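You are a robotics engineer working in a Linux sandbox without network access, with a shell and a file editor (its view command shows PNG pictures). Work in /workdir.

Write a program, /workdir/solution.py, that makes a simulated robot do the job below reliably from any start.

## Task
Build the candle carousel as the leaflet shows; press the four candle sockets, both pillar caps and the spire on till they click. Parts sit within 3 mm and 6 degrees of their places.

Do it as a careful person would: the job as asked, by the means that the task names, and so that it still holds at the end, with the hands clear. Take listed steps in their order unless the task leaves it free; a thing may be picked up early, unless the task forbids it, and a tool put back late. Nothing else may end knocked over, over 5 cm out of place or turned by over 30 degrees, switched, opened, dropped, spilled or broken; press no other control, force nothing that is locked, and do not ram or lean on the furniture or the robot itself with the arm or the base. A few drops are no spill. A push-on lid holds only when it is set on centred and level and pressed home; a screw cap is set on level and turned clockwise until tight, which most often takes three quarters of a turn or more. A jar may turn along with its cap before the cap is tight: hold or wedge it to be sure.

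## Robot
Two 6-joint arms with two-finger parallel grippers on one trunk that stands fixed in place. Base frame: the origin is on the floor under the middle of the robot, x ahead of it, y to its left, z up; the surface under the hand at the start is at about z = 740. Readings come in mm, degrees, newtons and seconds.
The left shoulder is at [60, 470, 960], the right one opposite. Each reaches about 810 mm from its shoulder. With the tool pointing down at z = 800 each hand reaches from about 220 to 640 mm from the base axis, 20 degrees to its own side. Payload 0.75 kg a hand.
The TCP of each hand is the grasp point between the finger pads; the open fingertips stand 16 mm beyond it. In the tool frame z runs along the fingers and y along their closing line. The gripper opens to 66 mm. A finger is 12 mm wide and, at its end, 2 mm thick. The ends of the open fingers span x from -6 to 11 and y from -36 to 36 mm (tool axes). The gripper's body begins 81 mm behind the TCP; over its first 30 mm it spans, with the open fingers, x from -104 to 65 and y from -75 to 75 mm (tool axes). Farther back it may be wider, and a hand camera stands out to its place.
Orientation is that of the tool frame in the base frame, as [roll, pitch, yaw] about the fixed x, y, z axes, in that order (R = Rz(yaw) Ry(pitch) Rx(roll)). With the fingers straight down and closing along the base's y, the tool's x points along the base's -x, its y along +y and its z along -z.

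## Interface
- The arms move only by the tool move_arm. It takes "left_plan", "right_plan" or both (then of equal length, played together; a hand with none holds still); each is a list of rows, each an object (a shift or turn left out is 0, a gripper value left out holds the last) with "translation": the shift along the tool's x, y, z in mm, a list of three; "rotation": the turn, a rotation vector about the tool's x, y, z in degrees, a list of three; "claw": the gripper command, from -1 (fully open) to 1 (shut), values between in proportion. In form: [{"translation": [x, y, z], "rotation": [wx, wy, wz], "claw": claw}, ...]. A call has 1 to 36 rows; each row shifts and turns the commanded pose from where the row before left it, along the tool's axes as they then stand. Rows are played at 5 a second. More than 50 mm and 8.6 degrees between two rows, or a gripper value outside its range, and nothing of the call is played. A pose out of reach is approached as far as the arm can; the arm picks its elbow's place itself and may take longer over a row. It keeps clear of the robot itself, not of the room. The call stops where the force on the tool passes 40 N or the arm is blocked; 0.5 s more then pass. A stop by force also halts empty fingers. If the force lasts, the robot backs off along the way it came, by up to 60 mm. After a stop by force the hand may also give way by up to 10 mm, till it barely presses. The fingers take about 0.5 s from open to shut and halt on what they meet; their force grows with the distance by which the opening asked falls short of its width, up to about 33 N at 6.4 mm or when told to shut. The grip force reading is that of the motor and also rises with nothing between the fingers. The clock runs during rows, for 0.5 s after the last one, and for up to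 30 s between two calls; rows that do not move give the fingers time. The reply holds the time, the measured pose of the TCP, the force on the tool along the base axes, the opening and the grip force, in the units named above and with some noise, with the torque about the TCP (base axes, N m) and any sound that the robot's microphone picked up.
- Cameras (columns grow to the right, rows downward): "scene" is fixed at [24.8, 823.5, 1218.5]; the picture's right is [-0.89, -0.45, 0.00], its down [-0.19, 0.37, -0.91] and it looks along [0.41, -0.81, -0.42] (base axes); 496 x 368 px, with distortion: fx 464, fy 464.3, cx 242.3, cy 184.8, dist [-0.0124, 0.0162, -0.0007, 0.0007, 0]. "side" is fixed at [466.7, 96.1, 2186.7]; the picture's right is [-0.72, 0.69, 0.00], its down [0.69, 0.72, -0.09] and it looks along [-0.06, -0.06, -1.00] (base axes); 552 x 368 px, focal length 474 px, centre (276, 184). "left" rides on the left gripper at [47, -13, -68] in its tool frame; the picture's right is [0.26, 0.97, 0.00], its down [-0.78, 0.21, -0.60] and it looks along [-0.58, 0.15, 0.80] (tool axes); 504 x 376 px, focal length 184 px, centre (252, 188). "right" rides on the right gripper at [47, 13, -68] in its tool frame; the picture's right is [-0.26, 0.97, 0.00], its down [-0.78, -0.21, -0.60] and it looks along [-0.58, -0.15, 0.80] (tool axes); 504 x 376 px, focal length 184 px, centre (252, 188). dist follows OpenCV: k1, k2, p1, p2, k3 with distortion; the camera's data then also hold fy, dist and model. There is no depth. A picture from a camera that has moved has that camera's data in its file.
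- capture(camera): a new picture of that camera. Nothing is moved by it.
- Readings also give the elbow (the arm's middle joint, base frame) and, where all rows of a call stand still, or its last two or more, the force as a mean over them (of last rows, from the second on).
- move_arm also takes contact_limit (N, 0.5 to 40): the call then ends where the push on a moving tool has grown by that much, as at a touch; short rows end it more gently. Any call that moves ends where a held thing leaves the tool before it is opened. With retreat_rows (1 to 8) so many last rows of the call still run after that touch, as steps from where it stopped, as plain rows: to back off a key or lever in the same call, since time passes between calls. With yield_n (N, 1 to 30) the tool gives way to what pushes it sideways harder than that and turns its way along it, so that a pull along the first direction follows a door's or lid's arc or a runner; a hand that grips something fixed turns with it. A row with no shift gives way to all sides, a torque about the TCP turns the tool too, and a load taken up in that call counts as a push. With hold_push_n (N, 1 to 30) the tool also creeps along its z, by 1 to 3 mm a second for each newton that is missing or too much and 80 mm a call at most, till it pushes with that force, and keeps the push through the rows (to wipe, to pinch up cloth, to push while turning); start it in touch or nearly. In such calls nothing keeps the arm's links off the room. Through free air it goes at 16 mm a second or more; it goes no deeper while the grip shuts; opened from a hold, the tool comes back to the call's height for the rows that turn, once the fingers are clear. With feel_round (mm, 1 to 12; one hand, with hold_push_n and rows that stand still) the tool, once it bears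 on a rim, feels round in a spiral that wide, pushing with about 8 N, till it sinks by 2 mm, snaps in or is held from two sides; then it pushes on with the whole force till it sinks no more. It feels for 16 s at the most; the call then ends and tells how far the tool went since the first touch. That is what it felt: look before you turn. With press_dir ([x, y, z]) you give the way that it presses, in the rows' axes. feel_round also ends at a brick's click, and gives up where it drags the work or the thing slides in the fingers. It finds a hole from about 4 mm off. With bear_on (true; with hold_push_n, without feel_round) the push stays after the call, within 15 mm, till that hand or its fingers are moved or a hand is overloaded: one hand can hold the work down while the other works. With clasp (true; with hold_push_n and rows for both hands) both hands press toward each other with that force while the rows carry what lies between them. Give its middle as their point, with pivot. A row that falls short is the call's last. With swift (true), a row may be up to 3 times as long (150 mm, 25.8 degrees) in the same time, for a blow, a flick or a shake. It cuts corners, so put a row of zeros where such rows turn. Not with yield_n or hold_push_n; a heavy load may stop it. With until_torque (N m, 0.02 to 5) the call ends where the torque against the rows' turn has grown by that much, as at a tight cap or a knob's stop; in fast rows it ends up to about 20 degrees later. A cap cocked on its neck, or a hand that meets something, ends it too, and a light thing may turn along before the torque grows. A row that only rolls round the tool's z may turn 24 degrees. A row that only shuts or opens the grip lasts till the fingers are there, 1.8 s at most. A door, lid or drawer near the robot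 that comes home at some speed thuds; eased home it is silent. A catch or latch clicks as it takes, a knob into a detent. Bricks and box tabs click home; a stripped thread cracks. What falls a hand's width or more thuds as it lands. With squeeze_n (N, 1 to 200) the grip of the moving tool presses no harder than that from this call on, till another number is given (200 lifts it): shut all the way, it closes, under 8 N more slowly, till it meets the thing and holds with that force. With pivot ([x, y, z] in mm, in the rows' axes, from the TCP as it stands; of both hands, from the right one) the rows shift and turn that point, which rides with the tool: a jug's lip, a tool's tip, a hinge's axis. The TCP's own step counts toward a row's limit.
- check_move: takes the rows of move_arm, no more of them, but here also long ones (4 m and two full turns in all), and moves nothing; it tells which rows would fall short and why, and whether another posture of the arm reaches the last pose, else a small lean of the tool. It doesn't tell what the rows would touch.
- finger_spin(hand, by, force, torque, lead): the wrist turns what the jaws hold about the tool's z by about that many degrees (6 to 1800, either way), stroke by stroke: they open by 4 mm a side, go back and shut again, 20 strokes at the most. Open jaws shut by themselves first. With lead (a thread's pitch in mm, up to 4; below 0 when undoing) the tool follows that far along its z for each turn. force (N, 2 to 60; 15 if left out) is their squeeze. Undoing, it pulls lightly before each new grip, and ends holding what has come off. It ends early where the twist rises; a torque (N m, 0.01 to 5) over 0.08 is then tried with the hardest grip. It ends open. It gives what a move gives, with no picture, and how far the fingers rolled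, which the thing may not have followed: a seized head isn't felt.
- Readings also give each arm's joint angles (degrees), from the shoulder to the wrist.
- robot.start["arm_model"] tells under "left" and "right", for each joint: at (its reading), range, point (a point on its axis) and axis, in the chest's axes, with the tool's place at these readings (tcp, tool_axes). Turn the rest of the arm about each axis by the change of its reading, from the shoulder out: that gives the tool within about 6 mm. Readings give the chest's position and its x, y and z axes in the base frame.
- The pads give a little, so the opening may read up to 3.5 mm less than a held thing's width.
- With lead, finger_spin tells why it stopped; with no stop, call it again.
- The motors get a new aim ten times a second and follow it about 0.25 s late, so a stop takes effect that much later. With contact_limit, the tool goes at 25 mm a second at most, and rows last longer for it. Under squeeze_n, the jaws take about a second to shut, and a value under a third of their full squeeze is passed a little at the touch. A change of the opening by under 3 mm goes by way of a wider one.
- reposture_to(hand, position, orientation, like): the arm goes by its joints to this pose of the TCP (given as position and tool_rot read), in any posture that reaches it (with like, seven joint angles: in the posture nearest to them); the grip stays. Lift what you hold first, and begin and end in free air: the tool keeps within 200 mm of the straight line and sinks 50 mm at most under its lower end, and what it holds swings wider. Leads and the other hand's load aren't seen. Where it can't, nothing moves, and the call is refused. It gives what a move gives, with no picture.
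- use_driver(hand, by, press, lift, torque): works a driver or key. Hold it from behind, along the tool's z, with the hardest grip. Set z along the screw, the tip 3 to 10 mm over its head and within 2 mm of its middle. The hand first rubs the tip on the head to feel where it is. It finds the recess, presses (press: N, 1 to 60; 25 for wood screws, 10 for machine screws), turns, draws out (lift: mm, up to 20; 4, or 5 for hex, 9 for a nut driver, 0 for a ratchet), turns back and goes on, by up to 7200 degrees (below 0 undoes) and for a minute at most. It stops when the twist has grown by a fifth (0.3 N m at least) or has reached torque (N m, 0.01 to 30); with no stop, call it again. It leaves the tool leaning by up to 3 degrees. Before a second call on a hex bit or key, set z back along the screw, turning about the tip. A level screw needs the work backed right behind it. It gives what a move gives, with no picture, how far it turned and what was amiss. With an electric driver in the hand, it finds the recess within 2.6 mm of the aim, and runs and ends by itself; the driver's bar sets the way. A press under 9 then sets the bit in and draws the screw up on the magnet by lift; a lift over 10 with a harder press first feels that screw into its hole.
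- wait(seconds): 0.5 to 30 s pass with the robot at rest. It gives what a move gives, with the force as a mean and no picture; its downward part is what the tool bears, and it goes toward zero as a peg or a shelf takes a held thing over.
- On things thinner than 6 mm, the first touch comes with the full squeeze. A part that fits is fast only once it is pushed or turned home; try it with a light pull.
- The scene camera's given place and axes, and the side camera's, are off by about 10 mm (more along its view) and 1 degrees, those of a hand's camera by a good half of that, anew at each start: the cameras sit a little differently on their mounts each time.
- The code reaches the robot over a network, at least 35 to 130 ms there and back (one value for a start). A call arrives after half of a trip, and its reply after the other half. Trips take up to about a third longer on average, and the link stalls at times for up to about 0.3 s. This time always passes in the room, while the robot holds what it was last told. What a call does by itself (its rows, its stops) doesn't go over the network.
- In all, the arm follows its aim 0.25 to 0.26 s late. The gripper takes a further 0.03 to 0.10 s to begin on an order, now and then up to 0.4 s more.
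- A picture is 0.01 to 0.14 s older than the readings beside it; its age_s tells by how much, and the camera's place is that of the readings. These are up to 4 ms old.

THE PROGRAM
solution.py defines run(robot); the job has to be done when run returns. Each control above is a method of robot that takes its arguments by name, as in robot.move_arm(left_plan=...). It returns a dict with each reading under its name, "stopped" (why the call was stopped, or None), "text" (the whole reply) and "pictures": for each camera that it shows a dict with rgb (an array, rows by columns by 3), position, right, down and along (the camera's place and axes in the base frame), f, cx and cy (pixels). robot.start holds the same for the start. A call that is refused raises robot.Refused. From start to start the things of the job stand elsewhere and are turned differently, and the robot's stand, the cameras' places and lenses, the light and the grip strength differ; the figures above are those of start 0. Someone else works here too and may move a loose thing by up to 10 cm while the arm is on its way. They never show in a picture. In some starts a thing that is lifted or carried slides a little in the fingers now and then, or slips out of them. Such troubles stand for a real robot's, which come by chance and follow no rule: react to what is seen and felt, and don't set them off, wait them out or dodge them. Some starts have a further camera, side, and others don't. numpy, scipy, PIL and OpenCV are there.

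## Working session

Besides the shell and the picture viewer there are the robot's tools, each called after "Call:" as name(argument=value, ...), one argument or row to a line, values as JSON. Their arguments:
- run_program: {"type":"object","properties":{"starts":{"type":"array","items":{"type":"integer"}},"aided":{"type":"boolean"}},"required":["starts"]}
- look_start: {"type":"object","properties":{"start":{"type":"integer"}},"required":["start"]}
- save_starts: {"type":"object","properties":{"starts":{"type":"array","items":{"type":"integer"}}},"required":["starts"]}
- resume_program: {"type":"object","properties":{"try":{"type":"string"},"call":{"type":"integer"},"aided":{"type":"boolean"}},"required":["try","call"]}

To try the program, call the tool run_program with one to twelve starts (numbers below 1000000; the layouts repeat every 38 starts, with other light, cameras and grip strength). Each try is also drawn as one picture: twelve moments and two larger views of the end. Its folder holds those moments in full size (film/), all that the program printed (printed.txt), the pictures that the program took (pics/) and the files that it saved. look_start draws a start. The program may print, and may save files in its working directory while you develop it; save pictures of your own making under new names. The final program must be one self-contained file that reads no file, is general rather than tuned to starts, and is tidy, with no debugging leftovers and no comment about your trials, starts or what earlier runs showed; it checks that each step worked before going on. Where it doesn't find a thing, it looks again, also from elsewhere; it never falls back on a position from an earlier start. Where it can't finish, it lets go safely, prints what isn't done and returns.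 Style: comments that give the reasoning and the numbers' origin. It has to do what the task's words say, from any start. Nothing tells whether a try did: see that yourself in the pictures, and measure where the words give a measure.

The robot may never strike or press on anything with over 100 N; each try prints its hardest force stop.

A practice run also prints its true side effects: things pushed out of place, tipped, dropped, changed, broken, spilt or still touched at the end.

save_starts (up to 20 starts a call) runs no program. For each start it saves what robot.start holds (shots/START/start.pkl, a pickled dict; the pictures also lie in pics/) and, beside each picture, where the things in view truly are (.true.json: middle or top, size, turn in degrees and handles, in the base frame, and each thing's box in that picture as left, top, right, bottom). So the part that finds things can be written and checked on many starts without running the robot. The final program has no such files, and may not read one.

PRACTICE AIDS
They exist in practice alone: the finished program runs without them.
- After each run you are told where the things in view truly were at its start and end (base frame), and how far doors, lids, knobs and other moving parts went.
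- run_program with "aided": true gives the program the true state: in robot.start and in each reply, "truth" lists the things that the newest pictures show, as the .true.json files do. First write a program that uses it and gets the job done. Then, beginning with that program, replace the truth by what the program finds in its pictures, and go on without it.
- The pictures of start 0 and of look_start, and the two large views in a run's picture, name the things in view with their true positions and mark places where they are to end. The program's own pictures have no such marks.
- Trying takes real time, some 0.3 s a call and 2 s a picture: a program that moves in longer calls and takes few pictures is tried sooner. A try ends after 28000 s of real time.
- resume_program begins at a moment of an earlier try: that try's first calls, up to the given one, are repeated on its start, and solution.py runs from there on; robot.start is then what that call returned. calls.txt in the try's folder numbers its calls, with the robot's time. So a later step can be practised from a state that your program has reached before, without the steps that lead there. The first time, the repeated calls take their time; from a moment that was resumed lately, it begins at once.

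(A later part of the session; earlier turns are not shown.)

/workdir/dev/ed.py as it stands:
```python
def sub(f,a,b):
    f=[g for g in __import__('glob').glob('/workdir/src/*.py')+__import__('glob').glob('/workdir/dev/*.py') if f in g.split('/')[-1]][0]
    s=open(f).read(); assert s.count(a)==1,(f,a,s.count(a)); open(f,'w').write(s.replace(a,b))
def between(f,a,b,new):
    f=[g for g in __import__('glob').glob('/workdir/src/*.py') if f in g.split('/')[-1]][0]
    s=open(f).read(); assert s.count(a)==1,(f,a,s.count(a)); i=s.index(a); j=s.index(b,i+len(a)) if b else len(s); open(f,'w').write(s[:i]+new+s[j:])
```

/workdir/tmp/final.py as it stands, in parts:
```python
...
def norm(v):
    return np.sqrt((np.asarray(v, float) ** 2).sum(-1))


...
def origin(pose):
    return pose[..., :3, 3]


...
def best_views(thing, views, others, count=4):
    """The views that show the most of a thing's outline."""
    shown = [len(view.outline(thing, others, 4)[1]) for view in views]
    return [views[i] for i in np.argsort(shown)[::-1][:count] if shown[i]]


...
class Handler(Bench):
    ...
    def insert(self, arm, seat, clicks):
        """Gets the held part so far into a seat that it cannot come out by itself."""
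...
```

```bash
cd /workdir && sed -n 86,180p runs/032_start297/trace.txt | grep -v candidate | cut -c1-220
```

```text
   measure spire 0.29 [0.6 -1.4 -1.1] 0.87
FOUND spire [529.8 -426.4 738.0] 0.05 0.57 0.87
CLOSELY spire [529.8 -426.4 738.0] 0.05
STATE 26 t 1607.60 real 1041.43 cpu 13.27
FLAT 5.26 ('right', array([ 0.,  0., 23.]), np.float64(168.00000000000003), array([ 412., -224.,  743.]), np.float64(45.0))
  viewpoint right 189.79 0.00
  travel right [407.9 -107.9 850.8] gap 34.05 miss [0.9 0.3 -1.0 -0.2 0.1 -0.1]
  #6 right
   measure cross bar 0.74 [-2.4 -0.2 -0.8] 0.85
  travel right [432.0 -99.7 792.5] gap 23.86 miss [0.8 0.2 0.3 0.0 0.0 -0.1]
  #7 right
   measure cross bar 0.64 [2.9 0.6 -2.1] 0.74
   measure cross bar 0.74 [0.5 -0.1 -1.0] 0.84
    inch right want [-1.4 -2.6 -7.8] step [-4.8 -6.7 -12.3] miss [-2.6 -3.7 -7.5]
    inch right want [-2.6 -3.7 -7.5] step [-3.2 -3.9 -9.3] miss [-2.6 -3.7 -7.2]
TROUBLE the cross bar is not where it was
  travel right [380.0 -470.0 1000.0] gap 24.88 miss [0.8 0.2 -0.6 0.0 -0.2 -0.2]
  viewpoint left 334.02 0.00
  travel left [367.3 -16.0 996.0] gap 31.60 miss [-1.6 0.8 1.5 -0.0 -0.1 -0.2]
  #8 left
  viewpoint left 513.74 0.00
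  travel left [351.2 98.0 1149.9] gap 29.76 miss [0.1 -1.1 -0.0 0.0 -0.2 0.0]
  #9 left
  travel left [380.0 470.0 1000.0] gap 45.00 miss [-0.0 1.1 -0.7 0.0 0.4 -0.0]
  viewpoint right 284.56 0.67
  travel right [452.1 -175.9 960.2] gap 45.00 miss [-2.4 -0.5 -0.6 -0.0 0.2 0.3]
  #10 right
  viewpoint right 461.06 0.00
  travel right [327.2 -78.8 1127.0] gap 45.00 miss [-0.9 0.4 -1.0 0.2 0.0 0.2]
  #11 right
   measure base 0.64 [0.2 0.5 0.3] 0.90
   measure pillar rack 0.59 [0.1 -0.4 -0.1] 0.95
   measure pillar cap 0.61 [-0.4 -0.4 -0.5] 0.94
   measure cross bar 0.55 [1.3 0.9 -0.0] 0.74
FOUND cross bar [528.3 -212.8 750.3] 84.18 1.26 0.74
   measure cross bar 0.34 [0.8 0.2 0.0] 0.47
FOUND cross bar [395.5 -96.4 768.7] 84.28 0.68 0.47
STATE 56 t 1669.30 real 1084.29 cpu 19.70
FLAT 3.49 ('right', array([ 0.,  0., 23.]), np.float64(168.00000000000003), array([ 404., -212.,  743.]), np.float64(45.0))
  viewpoint right 191.16 0.00
  travel right [533.9 -225.0 855.6] gap 45.00 miss [-1.1 -1.2 -0.8 -0.1 0.4 0.2]
  #12 right
   measure cross bar 0.42 [-0.2 3.3 0.3] 0.53
  travel right [533.1 -208.8 793.6] gap 27.32 miss [-0.2 -0.6 0.2 -0.1 0.2 -0.2]
  #13 right
   measure cross bar 0.44 [-0.2 0.9 -0.5] 0.61
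   measure cross bar 0.44 [0.5 -0.2 -0.1] 0.32
TROUBLE the cross bar is not where it was
  travel right [380.0 -470.0 1000.0] gap 23.02 miss [-0.3 0.4 -0.9 0.0 0.1 -0.2]
  viewpoint right 322.12 0.00
  travel right [506.0 -256.3 993.2] gap 45.00 miss [-1.5 -0.1 1.0 0.0 0.2 -0.0]
  #14 right
  viewpoint right 365.22 0.00
  travel right [413.7 -123.0 1007.7] gap 45.00 miss [0.1 -0.5 -1.1 -0.3 -0.2 0.1]
  #15 right
   measure base 0.59 [0.2 -0.4 0.8] 0.82
   measure pillar rack 0.66 [1.5 0.3 0.3] 0.86
   measure pillar cap 0.56 [0.1 0.9 0.7] 0.93
   measure cross bar 0.34 [8.3 -2.9 0.0] 0.46
FOUND cross bar [530.1 -187.2 748.9] 90.00 0.91 0
   measure cross bar 0.20 [-2.6 0.9 0.2] 0.51
FOUND cross bar [515.9 43.7 757.8] 0.04 0.60 0.51
STATE 72 t 1704.70 real 1107.68 cpu 23.13
TROUBLE a cross bar is out of reach
  travel right [380.0 -470.0 1000.0] gap 45.00 miss [0.7 -1.0 0.0 0.0 0.1 0.0]
STATE 74 t 1713.80 real 1112.88 cpu 23.37
TROUBLE a cross bar is out of reach
STATE 74 t 1713.80 real 1113.07 cpu 23.56
END 74 t 1713.80 real 1113.27 cpu 23.76
```

```bash
cd /workdir && cat src/p8_handling.py
```

```text
# ---------------------------------------------------------------------------
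# Handling: taking a part and putting it somewhere.
# ---------------------------------------------------------------------------
PINCH = np.array([2.5, 0.0, 8.0])  # the middle of the pads' ends, in the tool's frame
FINGERTIPS = box_corners((-1, 7), [0], [16])
TILTS = np.array([0, 12, 22, 30, 36, 40, 43, 46, 50, 55, 62]) * DEG
FALLEN_TILTS = np.array([-125, -70, -54, -46, -38, 70, 80, 92, 106, 122, 140]) * DEG  # only for a fallen part
FINGER_ROOM = 16  # how much wider than a part the fingers come and go
HOVER = 9.0       # a part is lined up this far over the mouth that it is to enter
FLANGE = 1.9      # the thickness of a socket's flange
MOST_FORCE = 31   # pressing ends at this reading; at 40 N the robot would stop and back off

# width: between the pads. pinches: where on the part, with a cost; the fingertips end about
# 9 mm lower. depth: from the first entry till home. clicks: has to be pressed home.
Handling = collections.namedtuple("Handling", "width pinches depth clicks")
HANDLING = {
    SOCKET: Handling(18, {(0, 0, 22.5): 0}, 8, True),
    BUSH: Handling(20, {(0, 0, 22): 0}, 10, False),
    TURNTABLE: Handling(8, {(0, 0, 125): 0, (0, 0, 143): 0.4}, 11, False),
    TREE: Handling(20.7, {(0, 0, 33): 0}, 6, False),
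    PILLAR: Handling(15.8, {(0, 0, 90): 0, (0, 0, 120): 0.4}, 13, False),
    CANDLE: Handling(12.8, {(0, 0, 52): 0}, 15, False),
    BAR: Handling(21.5, {(-22, 0, 11.5): 0, (22, 0, 11.5): 0.4, (-55, 0, 11.5): 20, (55, 0, 11.5): 20}, 18, False),
    EDGEWISE_BAR: Handling(10, {(x, 0, 23): abs(x) / 20 for x in range(-75, 76, 25)}, 0, False),
    CAP: Handling(19.7, {(0, 0, 13.5): 0}, 8, True),
    FAN: Handling(23.8, {(0, 0, 29): 0}, 40, False),
    SPIRE: Handling(13.8, {(0, 0, 14.5): 0}, 8, True),
}


class Seat:
    """Where a part is to go: in by a mouth, given in its hosts' frames, and down by depth.

    The cross bar has two hosts, which also set its yaw, and gets to them via an entry on the
    spindle. A spot on the table has no host, and a part may be put there tipped or rolled over.
    """

    def __init__(self, hosts, mouth, depth, yaw=None, tip=0.0, roll=0.0):
        self.hosts, self.local, self.depth = hosts, np.array(mouth, float), depth
        self.given_yaw, self.tip, self.roll, self.entry = yaw, tip, roll, self

    def __eq__(self, other):
        return bool(other) and (self.hosts, *self.local, self.depth) == (other.hosts, *other.local, other.depth)

    @property
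    def mouth(self):
        return np.mean([carry(host.pose, self.local) for host in self.hosts] or [self.local], axis=0)

    @property
    def yaw(self):
        if len(self.hosts) == 2:
            return bearing(carry(self.hosts[0].pose - self.hosts[1].pose, self.local))
        return self.given_yaw

    @property
    def home(self):
        return self.mouth - self.depth * UP

    def poses(self):
        """The poses that a part may have once it is home."""
        yaws = np.arange(0, 360, 10 if self.yaw is None else 360 if self.tip else 180) * DEG + (self.yaw or 0)
        return standing(self.home, yaws) @ turn(1, self.tip) @ turn(0, self.roll)

    def rises(self):
        """Heights over home, up to that from which the part comes straight down."""
        top = self.entry.mouth[2] - self.home[2] + HOVER + 8
        return np.linspace(0, top, 2 + int(top / 25))


def grasps(part):
    """Ways to hold a part, as (cost, the tool's pose in its frame).

    Some tilt lets the hand's camera see under the part; a lot makes the wrist yield.
    """
    return [(cost + (abs(tilt) / (26 * DEG) - 1) ** 2, shift(pinch) @ hand_attitude(0, tilt) @ shift(-PINCH))
            for tilt in (np.r_[TILTS, FALLEN_TILTS] if has_fallen(part) else TILTS)
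            for pinch, cost in HANDLING[part.shape].pinches.items()]


def like_poses(part):
    """The poses that look the same to the fingers as the part's own."""
    return part.pose @ turn(2, np.arange(0, 360, 180 if part.shape in (BAR, EDGEWISE_BAR) else 10) * DEG)


def carrier_of(thing):
    return carrier_of(thing.support) if thing.support else thing


def costs_of(ways):
    return np.array([cost for cost, _ in ways])


class Handler(Bench):
    def ways(self, arm, shape, poses, hands, rises, obstacles, costs=0.0):
        """Per pose of the hand on a shape, the best (cost, tool pose) for holding it at one of the poses."""
        space = Space(arm.side, HANDLING[shape].width + FINGER_ROOM, obstacles)
        ground, found = carry(poses[0], shape.skin)[:, 2].min(), []
        for hand in hands:
            digging = ground + 2 - carry(poses @ hand, FINGERTIPS)[..., 2].min(-1)
            found.append(space.best(lift(digging.clip(0)) @ poses @ hand, costs, rises))
        return found

    def ways_to_take(self, arm, part, hands, things=None):
        obstacles = [thing for thing in things or self.things if thing is not part]
        rises, poses = part.seat.rises() if part.seat else (0, 15, 30), like_poses(part)
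        # At the very end of the reach the pads may stop 4 mm short of the part's middle.
        return self.ways(arm, part.shape, np.r_[poses, poses @ shift([-4, 0, 0])], hands, rises, obstacles,
                         np.repeat([0, 8], len(poses)))

    def relocate(self, thing, pose):
        """Notes a thing's new pose; its riders go along."""
        change = pose @ inverse(thing.pose)
        for moved in [thing] + riders(thing, self.things):
            moved.pose = change @ moved.pose

    def measure(self, thing, views, spread):
        """Looks for a thing within spread mm of where it was and fits it.

        Returns how much of it was confirmed, or 0 if it is not there.
        """
        twist, before = (thing.shape.symmetry or 0) / 2, thing.pose
        play = 0.1 if has_fallen(thing) else 1  # in height; a lying part set too low puts the fingers into the table
        probe = Thing(thing.shape, thing.pose)
        score = search(probe, views, [other for other in self.things if other is not thing],
                       [spread, spread, play, 0, 0, spread * DEG * has_fallen(thing)], min(twist, spread * DEG),
                       thing.shape.middle)
        self.relocate(thing, probe.pose)
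        leaning = 0.8 * DEG if thing.support else 0.3 * DEG  # one picture alone tells a lean poorly
        turns = [4 * DEG] * 3 if lean(before) > 8 * DEG else [leaning, leaning, 0.1 * twist]
        doubt = probe.pose, 0 * UP, [spread / 3, spread / 3, 1.5 * play, *turns]
        (confirmed,), _ = fit({thing: doubt}, views, self.things, (5, 3, 2, 1.5))
        TRACE("   measure", thing.shape.name, score, origin(thing.pose - before), confirmed)
        # Faint edges will do where the thing turns up just where it was expected.
        if score > 0.8 * LEAST_SCORE and confirmed > (0.5 if norm(origin(thing.pose - before)) > 1.5 else 0.35):
            return confirmed
        self.relocate(thing, before)
        return 0

    def measure_twist(self, thing, views):
        """The turntable and the fan spin freely; this finds how far one has turned, with any trees on it."""
        twists = np.linspace(-0.5, 0.5, 61) * thing.shape.symmetry
        changes = thing.pose @ turn(2, twists) @ inverse(thing.pose)
        scores = scorer(thing, views, self.things)(thing.pose + 0 * changes, twists) - 0.04 * abs(twists)
        for tree in riders(thing, [other for other in self.things if other.shape is TREE]):
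            poses = shift(origin(changes @ tree.pose - tree.pose)) @ tree.pose
            scores += scorer(tree, views, self.things)(poses, 0 * twists)
        self.relocate(thing, changes[scores.argmax()] @ thing.pose)

    def measure_carrier(self, carrier, views):
        """Fits the base or a rack, with all that it carries, as one body; false if it is not there."""
        self.relocate(carrier, on_table(carrier.pose))
        for part in riders(carrier, self.things):
            if part.built:
                self.relocate(part, standing(part.seat.home, yaw_of(part.pose)))
        before = carrier.pose
        doubt = before, 18 * UP, [4, 4, 2, 0.3 * DEG, 0.3 * DEG, 2 * DEG]
        for reaches in ((6, 4), (12, 8, 5, 3), (2,)):
            fit({carrier: doubt}, views, self.things, reaches, (1.5, 0.25), whole=True)
            for part in riders(carrier, self.things):
                if part.shape in (TURNTABLE, FAN):
                    self.measure_twist(part, views)
            (confirmed,), _ = fit({carrier: doubt}, views, self.things, (3, 2), (1.5, 0.25), whole=True)
            TRACE("   carrier", step_between(before, carrier.pose) * [1, 1, 1, 57, 57, 57], confirmed)
            if confirmed > 0.5:
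                return True
            self.relocate(carrier, before)
            for view in views:
                view.recalibrate()
        return False

    def inspect(self, arm, thing, pose):
        """Measures a thing from near the tool pose that is to take it. Returns the view."""
        def detour(_, postures):
            return norm((postures - backward(arm.side, pose)) * JOINT_LEVERS) / 100

        points = carry(thing.pose, thing.shape.skin[::len(thing.shape.skin) // 15] * [0.7, 0.7, 1])
        view = self.look_from(arm, self.viewpoint(arm, points, 150 + 0.6 * thing.shape.size, detour, spare=30))
        # In one picture, a carrier tells how far off a slender part is better than the part itself.
        carried = thing.support and self.measure_carrier(carrier_of(thing), [view])
        if not (carried and self.measure(thing, [view], 2) or self.measure(thing, [view], 10)):
            raise Lost(thing)
        return view

    def grab(self, arm, part, pose, earlier):
        """Shuts the fingers on a part, at a tool pose that moves along with the last look at it."""
        width = HANDLING[part.shape].width
        pinched = carry(inverse(part.pose) @ pose, PINCH)
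        arm.set_opening(width + FINGER_ROOM)
        self.travel(arm, lift(22.0) @ pose, 8)
        view = self.picture(arm)
        # The new picture has to show it on its own: the part may have been moved since the earlier one.
        if not (self.measure(part, [view], 9) and self.measure(part, [view, earlier], 6)):
            raise Lost(part)
        target = carry(part.pose, pinched)
        arm.follow(arm.line_to(shift(target + 4 * UP - carry(pose, PINCH)) @ pose, 4))
        self.shut_on(arm, part, target)
        arm.grip = inverse(arm.pose) @ part.pose
        arm.grip[1, 3] -= carry(arm.grip, pinched)[1]  # the pads centre it

    def shut_on(self, arm, part, target):
        """Pinches a part at a target. Fingers that stay too wide have met a wider tier, and try higher up."""
        width = HANDLING[part.shape].width
        for higher in (0, 2.5, 4.5):
            if norm(carry(arm.pose, PINCH) - target) > 9 or norm(arm.settle(PINCH, target + higher * UP, 1)) > 5.5:
                raise Trouble(f"the fingers do not get round the {part.shape.name}")
            arm.set_opening(0, 5)
            if arm.opening > width:  # the fingers may be late
                arm.set_opening(0)
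            TRACE("  shut", arm.opening, "moved", carry(arm.pose, PINCH) - target)
            excess = arm.opening - width
            if -4.5 < excess < 2:
                return
            arm.set_opening(width + FINGER_ROOM, 4)
            if excess < 0:
                break
        raise Trouble(f"the fingers missed the {part.shape.name}")

    def take(self, arm, part, hand):
        view = self.inspect(arm, part, self.ways_to_take(arm, part, [hand])[0][1])
        (_, pose), = self.ways_to_take(arm, part, [hand])
        if pose is None:
            raise Trouble(f"the {part.shape.name} cannot be taken as planned")
        self.grab(arm, part, pose, view)
        height = part.seat.rises()[-1] if part.seat else 28
        part.haunts = [(part.pose, part.support, part.seat)] if part.support else []
        arm.held, arm.clicked, part.support, part.seat = part, False, None, None
        self.rise(arm, height)
        self.check_grip(arm)

    def check_grip(self, arm):
        """Fingers that have shut further than any part is wide have lost theirs."""
        part = arm.held
        part.pose = arm.pose @ arm.grip
        if arm.opening < 2.5:
            arm.held = arm.grip = None
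            self.things.remove(part)
            raise Lost(part)

    def rise(self, arm, height):
        arm.follow(arm.line_to(lift(float(height)) @ arm.pose, 4))

    def let_go(self, arm, part):
        """Slackens, opens and lifts the fingers off a part."""
        arm.relax()
        if arm.held:
            part.pose = arm.pose @ arm.grip
        arm.held = arm.grip = None
        if part.shape is SOCKET and part.seat and arm.clicked:
            self.press_flat(arm, part)
        arm.set_opening(HANDLING[part.shape].width + FINGER_ROOM, 4)
        self.rise(arm, 25)

    def press_flat(self, arm, socket):
        """Presses a socket's flange down with the loosened fingers, one on each side of its cup.

        It clicks even while the pads hold it some degrees askew, and its candle would lean with it.
        """
        tip, flange = min(FINGERTIPS, key=lambda tip: carry(arm.pose, tip)[2]), socket.seat.mouth + FLANGE * UP
        arm.set_opening(HANDLING[SOCKET].width + 2.5, 3)
        self.lower(arm, tip, flange, 0)
        track = shift((flange - carry(arm.pose, tip)) * [0.5, 0.5, 0]) @ arm.pose
        for _ in range(3):
            if arm.force < MOST_FORCE:
                arm.press(tip, 3, track, 0)
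            TRACE("FLAT2", carry(arm.pose, tip) - flange, arm.force)
        arm.relax()

    def watch(self, observer, seat):
        """Puts the free hand's camera where it sees the mouth from the side, low down."""
        holder = self.other(observer)
        own_eye = origin(camera_pose(holder.side, holder.reading, holder.errors))

        def wish(eyes, postures):
            rays = unit(eyes - seat.mouth)
            in_line = np.cos(bearing(rays) - bearing(own_eye - seat.mouth))
            way = norm((postures - observer.q) * JOINT_LEVERS)
            return 3 * in_line ** 8 + 0.6 * (1 - in_line ** 2) ** 4 + 6 * (rays[:, 2] - 0.45) ** 2 + way / 600

        mouths = [carry(host.pose, seat.local) for host in seat.hosts]
        points = np.concatenate([mouth + ring(6, z, 4) for mouth in mouths for z in (1, HOVER, HOVER + 10)])
        self.travel(observer, self.viewpoint(observer, points, 150, wish, 22), first=False)
        if observer.opening < FULL_OPENING - 3:
            observer.set_opening(FULL_OPENING)

    def gauge(self, arm, part, seat):
        """Measures the carousel and a part at its seat, from both hands at once.

        Returns how much of the part was confirmed (0 to 1).
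        """
        views = [self.picture(arm), self.picture(self.other(arm))]
        if not self.measure_carrier(self.base, views):
            raise Lost(self.base)
        pinched = carry(inverse(arm.grip), PINCH) if arm.held else 0 * UP
        doubt = [3, 3, 3, 5 * DEG, 5 * DEG, 5 * DEG * bool(part.shape.symmetry)]
        others = [thing for thing in self.things if thing is not part]

        def guess(start, reach, handicap=0.0):
            probe = Thing(part.shape, start)
            rating = search(probe, views, others, np.repeat([reach, 4 * DEG], 3), pivot=pinched, count=170 * reach)
            if arm.held:  # a slender part shows little of how far it has slid down
                rating = search(probe, views, others, [0, 0, 12, 0, 0, 0], count=80)
            (share,), _ = fit({probe: (probe.pose, pinched, doubt)}, views, others, (4, 3, 2), (0.01, 0.01))
            return share + 0.5 * rating - handicap, share, probe.pose

        best = guess(part.pose, 3)
        if best[1] < 0.8:
            if arm.held:  # it may have slid or swung between the pads
                swings = shift(PINCH) @ turn(1, np.arange(-24, 25, 8) * DEG) @ shift(-PINCH)
                slides = lift(-np.arange(20.0, part.shape.height - pinched[2], 15))
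                starts, reach = np.r_[arm.pose @ swings @ arm.grip, part.pose @ slides], 9
            else:  # it may lean far over in its hole
                leans = spin(ring(15 * DEG, 0, 10))
                starts, reach = shift(seat.home + 2 * UP) @ leans @ turn(2, yaw_of(part.pose)), 3
            guesses = [best] + [guess(start, reach, 0.06) for start in starts]
            TRACE("   trials", np.array([100 * trial[0] for trial in guesses]))
            best = max(guesses, key=lambda result: result[0])
        part.pose = best[2]
        doubts = {part: (part.pose, pinched, doubt)}
        for host in seat.hosts:  # the holes leave the parts about 1 mm of play
            twist = 20 * DEG * bool(host.shape.symmetry)
            doubts[host] = host.pose, 0 * UP, [0.7, 0.7, 0.5, 0.5 * DEG, 0.5 * DEG, twist]
        confirmed, _ = fit(doubts, views, self.things, (4, 3, 2, 1.5))
        TRACE("   gauge", best[0], confirmed * 100, "off", origin(part.pose) - seat.home, "lean", lean(part.pose) / DEG, arm.held and step_between(arm.grip @ shift(pinched), inverse(arm.pose) @ part.pose @ shift(pinched)) * [1, 1, 1, 57, 57, 57])
        return confirmed[0]

    def line_up(self, arm, seat):
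        """Brings the held part upright over the mouth, by what both cameras show."""
        part, looks = arm.held, 0
        for attempt in range(6):
            self.check_grip(arm)
            if self.gauge(arm, part, seat) < 0.45:
                raise Trouble(f"the {part.shape.name} is not seen in the fingers")
            # One look may miss a short part's lean by some degrees, so those that roughly agree are averaged.
            change = step_between(arm.grip, inverse(arm.pose) @ part.pose)
            looks = looks + 1 if norm(change[:3]) < 2 and norm(change[3:]) < 7 * DEG else 1
            arm.grip = nudged(arm.grip, change / looks)
            part.pose = arm.pose @ arm.grip
            skew = 0 if seat.yaw is None else wrap(seat.yaw - yaw_of(part.pose), np.pi)
            goal = standing(seat.mouth + HOVER * UP, yaw_of(part.pose) + skew)
            miss = origin(goal - part.pose)
            if max(lean(part.pose), 3 * abs(skew)) > (1.7 + 0.3 * attempt) * DEG or miss[2] > HOVER - 2.5:
                goal = lift(float(attempt)) @ goal @ inverse(arm.grip)  # a loaded arm tends to end low
                path = np.r_[arm.line_to(lift(6.0) @ goal, 4), arm.line_to(goal, 3, lift(6.0) @ goal)]
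                if joint_room(path).min() < -8 * DEG or lean(part.pose) > 10 * DEG:
                    raise Trouble(f"the {part.shape.name} has shifted in the fingers")
                arm.follow(path)
                continue
            arm.settle(origin(arm.grip), origin(goal) - max(miss[2], HOVER - 5) * UP, 0.7)
            if norm(miss[:2]) < 3:  # so short a shift can be trusted to the joints' readings
                return
        raise Trouble(f"the {part.shape.name} does not line up")

    def lower(self, arm, foot, mouth, depth, gently=False):
        """Feels a point that rides with the tool down through a mouth till it stops. Returns how far it has sunk.

        It has stopped when it stays behind its aim: by 2.5 mm (about 4 N) where it may meet
        the rim or the bottom, and by twice that elsewhere. Gently lowered, it is left to
        sink the last millimetre by itself.
        """
        stirred = False
        mouth = mouth - 0.6 * heading(arm.q[0])  # a sinking hand drifts so far away from its shoulder
        aimed = sunk = mouth[2] - carry(arm.pose, foot)[2]
        while sunk < (depth - 1.5 if gently else depth + 4):
            aimed = max(aimed, sunk) + (1.7 if -6 < sunk < 3 or sunk > depth - 5 else 4)
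            arm.inch(foot, mouth - aimed * UP, aimed < -1)
            before, sunk = sunk, mouth[2] - carry(arm.pose, foot)[2]
            wary = sunk < before + 0.5 and (-1.2 < sunk < 3 or sunk > depth - 1.2)
            if aimed - sunk > (2.5 if wary else 5):
                if stirred or not -0.5 < sunk < min(3.5, depth - 2.5):
                    break
                TRACE("  stir", carry(arm.pose, foot) - mouth)
                arm.stir(foot, 2 if gently else 5)
                stirred, sunk = True, mouth[2] - carry(arm.pose, foot)[2]
                TRACE("  stirred", carry(arm.pose, foot) - mouth)
                if aimed - sunk > 2.5:
                    break
        TRACE("  lowered", sunk, "of", depth, carry(arm.pose, foot) - mouth, arm.clicked, arm.force)
        return sunk

    def press_home(self, arm, mouth):
        """Presses the held part down by 3 N more at a time till it clicks. Returns how far it has sunk."""
        foot = origin(arm.grip)
        track = shift((mouth - carry(arm.pose, foot)) * [0.7, 0.7, 0]) @ arm.pose
        for stage in range(8):
            flush = arm.clicked  # the click may come a millimetre early, so one more press follows it
            arm.press(PINCH, 3, track, 0.5 if stage and not flush else 0)
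            sunk = mouth[2] - carry(arm.pose, foot)[2]
            TRACE("  press", stage, carry(arm.pose, foot) - mouth, arm.clicked, arm.force)
            on_rim = stage > 0 and sunk < 1.5 and not arm.clicked
            if flush or on_rim or arm.force > MOST_FORCE:
                break
        return sunk

    def insert(self, arm, seat, clicks):
        """Gets the held part so far into a seat that it cannot come out by itself."""
        for attempt in range(4):
            self.line_up(arm, seat)
            # Later attempts scatter a little, in case the pictures mislead in the same way each time.
            mouth = seat.mouth + self.random.normal(0, 0.25 * attempt, 3) * [1, 1, 0]
            upright = arm.pose
            # A push on a tree would tip the turntable and leave the tree askew.
            sunk = self.lower(arm, origin(arm.grip), mouth, seat.depth, gently=arm.held.shape is TREE)
            if clicks and sunk > -0.5:
                sunk = self.press_home(arm, mouth)
            if arm.clicked or sunk > max(seat.depth - 4, 3):
                return
            arm.relax()
            above = shift(seat.mouth + (HOVER + 5) * UP - carry(upright, origin(arm.grip))) @ upright
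            arm.follow([*arm.line_to(above, 4), *arm.line_to(lift(-5.0) @ above, 3, above)])
        raise Trouble(f"the {arm.held.shape.name} does not go in")

    def way_to_put(self, arm, seat):
        """(cost, tool pose) for putting the held part in a seat, as it sits in the fingers."""
        space = Space(arm.side, HANDLING[arm.held.shape].width + FINGER_ROOM,
                      [thing for thing in self.things if thing is not arm.held])
        facing = turn(2, bearing(inverse(arm.grip)[:3, 1]) - np.pi / 2)
        poses = np.concatenate([seat.poses() @ turn(2, half) @ inverse(facing) for half in (0, np.pi)]
                               if seat.tip else [seat.poses()])
        return space.best(poses @ inverse(arm.grip), rise=seat.rises(), least=1)

    def put(self, arm, seat, clicks=False):
        """Brings the held part to a seat and lets go of it there."""
        part, pose = arm.held, self.way_to_put(arm, seat)[1]
        if pose is None:
            raise Trouble(f"the {part.shape.name} cannot be put down as it is held")
        if seat.hosts:
            support = self.base if part.shape is BAR else seat.hosts[0]
            part.haunts.append((standing(seat.home, yaw_of(pose @ arm.grip)), support, seat))
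        self.travel(arm, shift(seat.entry.mouth + HOVER * UP - seat.home) @ pose, 8)
        self.check_grip(arm)
        if seat.entry is not seat:
            self.watch(self.other(arm), seat.entry)
            self.insert(arm, seat.entry, False)
        if seat.hosts:
            self.watch(self.other(arm), seat)
            try:
                self.insert(arm, seat, clicks)
            except Trouble:
                if not arm.clicked:  # after a click, lifting the part would lift the carousel
                    raise
            _, part.support, part.seat = part.haunts[-1]
        else:
            self.lower(arm, origin(arm.grip), seat.mouth, 0)
        part.haunts = []
        self.let_go(arm, part)
        if not (seat.hosts or seat.tip):
            part.pose = on_table(part.pose)

    def press_again(self, arm, part):
        """Grips a part that sits in its seat without a click anew and higher up, and presses."""
        self.watch(self.other(arm), part.seat)
        if self.gauge(arm, part, part.seat) < 0.6 or norm((origin(part.pose) - part.seat.home)[:2]) > 4:
            raise Lost(part)
        costs, hands = zip(*grasps(part))
        ways = self.ways_to_take(arm, part, hands)
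        pose = ways[np.argmin(costs + costs_of(ways))][1]
        if pose is not None:
            self.grab(arm, part, lift(1.5) @ pose, self.picture(self.other(arm)))
            self.press_home(arm, part.seat.mouth)
            self.let_go(arm, part)

    def sits_right(self, arm, part):
        """Whether the pictures show a part within the task's 3 mm and 6 degrees of its place."""
        released = part.pose
        for look in range(2):
            if look:
                self.watch(self.other(arm), part.seat)
            part.pose = released if look else standing(part.seat.home, yaw_of(released))
            if self.gauge(arm, part, part.seat) < 0.6:
                part.pose = released
                continue
            off = np.maximum(origin(part.pose) - part.seat.home, [-np.inf, -np.inf, 0])  # it cannot be too deep
            if max(norm(off) / 3, lean(part.pose) / (6 * DEG)) < 1 + part.doubted / 4:
                return True
        part.doubted += 1  # if it looks no better when put in anew, the pictures are likelier at fault
        return False
```

```bash
cd /workdir && rm -rf tmp/src_edgewise && cp -r src tmp/src_edgewise && cp tmp/src_v2/*.py src/ && python - <<'E'
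import sys; sys.path.insert(0,'dev')
from ed import sub
sub('p9','''        """False where the views ought to show a thing, and do not."""
        near = best_views(thing, views, self.things)
''','''        """False where the views ought to show a thing, and do not. From over 520 mm its edges blur too much."""
        near = best_views(thing, [view for view in views if norm(origin(view.pose) - thing.middle) < 520], self.things)
''')
E
python dev/final.py && diff final_v2.py solution.py; wc solution.py; sed -n 1,140p solution.py
```

```text
undefined set()
unused imports set()
unused attrs set()
2380 lines
2240,2241c2240,2241
<         """False where the views ought to show a thing, and do not."""
<         near = best_views(thing, views, self.things)
---
>         """False where the views ought to show a thing, and do not. From over 520 mm its edges blur too much."""
>         near = best_views(thing, [view for view in views if norm(origin(view.pose) - thing.middle) < 520], self.things)
  2379  15516 125236 solution.py
"""Builds the candle carousel in the order of its leaflet.

The holes leave about 1 mm of play, while the arms' readings are several mm and degrees off.
So all that has to be exact is measured with the hands' cameras, by fitting models of the
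parts to the edges in the pictures:

1. Both hands look over the table, and each arm is calibrated on its sightings of the base.
2. The base is slid to where both arms reach all of its holes.
3. One hand takes a part and holds it over its place while the other looks on from the side.
   The part is lined up by both pictures, lowered by feel and, if it has to click, pressed.
4. A part counts as built once it has clicked or is seen in its place. After a setback the
   hands draw back, look for whatever has moved or fallen, and go on from there.
"""
import collections
import contextlib
import functools
import itertools
import re

import cv2
import numpy as np
from scipy.sparse.csgraph import dijkstra
from scipy.spatial import ConvexHull
from scipy.spatial.distance import cdist
from scipy.spatial.transform import Rotation

# ---------------------------------------------------------------------------
# Geometry. Poses are 4x4 matrices, lengths are mm, angles are radians unless a
# name says otherwise. Most functions take stacks of poses as well as one.
# ---------------------------------------------------------------------------
DEG = np.pi / 180
UP = np.array([0.0, 0.0, 1.0])
TABLE = 740.0


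def norm(v):
    return np.sqrt((np.asarray(v, float) ** 2).sum(-1))


def unit(v):
    return v / np.maximum(norm(v), 1e-9)[..., None]


def wrap(angle, period=2 * np.pi):
    return (angle + period / 2) % period - period / 2


def bearing(v):
    return np.arctan2(v[..., 1], v[..., 0])


def heading(angle):
    return np.stack([np.cos(angle), np.sin(angle), np.zeros_like(angle, float)], -1)


def shift(v):
    v = np.asarray(v, float)
    pose = np.zeros(v.shape[:-1] + (4, 4)) + np.eye(4)
    pose[..., :3, 3] = v
    return pose


def lift(height):
    return shift(np.multiply.outer(height, UP))


def turn(axis, angle):
    """A turn about the x (0), y (1) or z (2) axis."""
    pose = np.zeros(np.shape(angle) + (4, 4)) + np.eye(4)
    i, j = (axis + 1) % 3, (axis + 2) % 3
    pose[..., i, i] = pose[..., j, j] = np.cos(angle)
    pose[..., j, i] = np.sin(angle)
    pose[..., i, j] = -np.sin(angle)
    return pose


def spin(rotation_vector):
    v = np.asarray(rotation_vector, float)
    pose = np.zeros(v.shape[:-1] + (4, 4)) + np.eye(4)
    matrices = Rotation.from_rotvec(v.reshape(-1, 3)).as_matrix()
    pose[..., :3, :3] = matrices.reshape(v.shape[:-1] + (3, 3))
    return pose


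def inverse(pose):
    return np.linalg.inv(pose)


def origin(pose):
    return pose[..., :3, 3]


def carry(pose, points):
    """Points given in a pose's frame, in the frame that the pose is given in."""
    points = np.asarray(points, float)
    if points.ndim == 1:
        return pose[..., :3, :3] @ points + origin(pose)
    return points @ np.swapaxes(pose[..., :3, :3], -1, -2) + origin(pose)[..., None, :]


def nudged(pose, step):
    """The pose shifted by step[:3] and turned about its origin by step[3:], in base axes."""
    step = np.asarray(step, float)
    moved = spin(step[..., 3:]) @ pose
    moved[..., :3, 3] = origin(pose) + step[..., :3]
    return moved


def step_between(start, end):
    """The step for which nudged(start, step) is end."""
    rotation = Rotation.from_matrix(end[:3, :3] @ start[:3, :3].T)
    return np.r_[origin(end) - origin(start), rotation.as_rotvec()]


def lean(pose):
    return np.arccos(np.clip(pose[..., 2, 2], -1, 1))


def yaw_of(pose):
    return bearing(pose[..., :3, 0])


def standing(position, yaw=0.0):
    return shift(position) @ turn(2, yaw)


def on_table(pose):
    return standing([*origin(pose)[:2], TABLE], yaw_of(pose))


def hand_attitude(yaw, tilt):
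    """Fingers down, then tilted forward along yaw; the pads stay upright planes."""
    return turn(2, yaw) @ turn(1, np.pi - np.asarray(tilt))


# ---------------------------------------------------------------------------
# Kinematics. The link lengths are those of robot.start["arm_model"].
# ---------------------------------------------------------------------------
SIDES = {"left": 1, "right": -1}
UPPER_ARM = np.array([59.55, 0.0, 300.0])
```

```bash
cd /workdir && cp solution.py final_v3.py && rm -rf tmp/src_v3 && cp -r src tmp/src_v3
```

```text
(no output)
```

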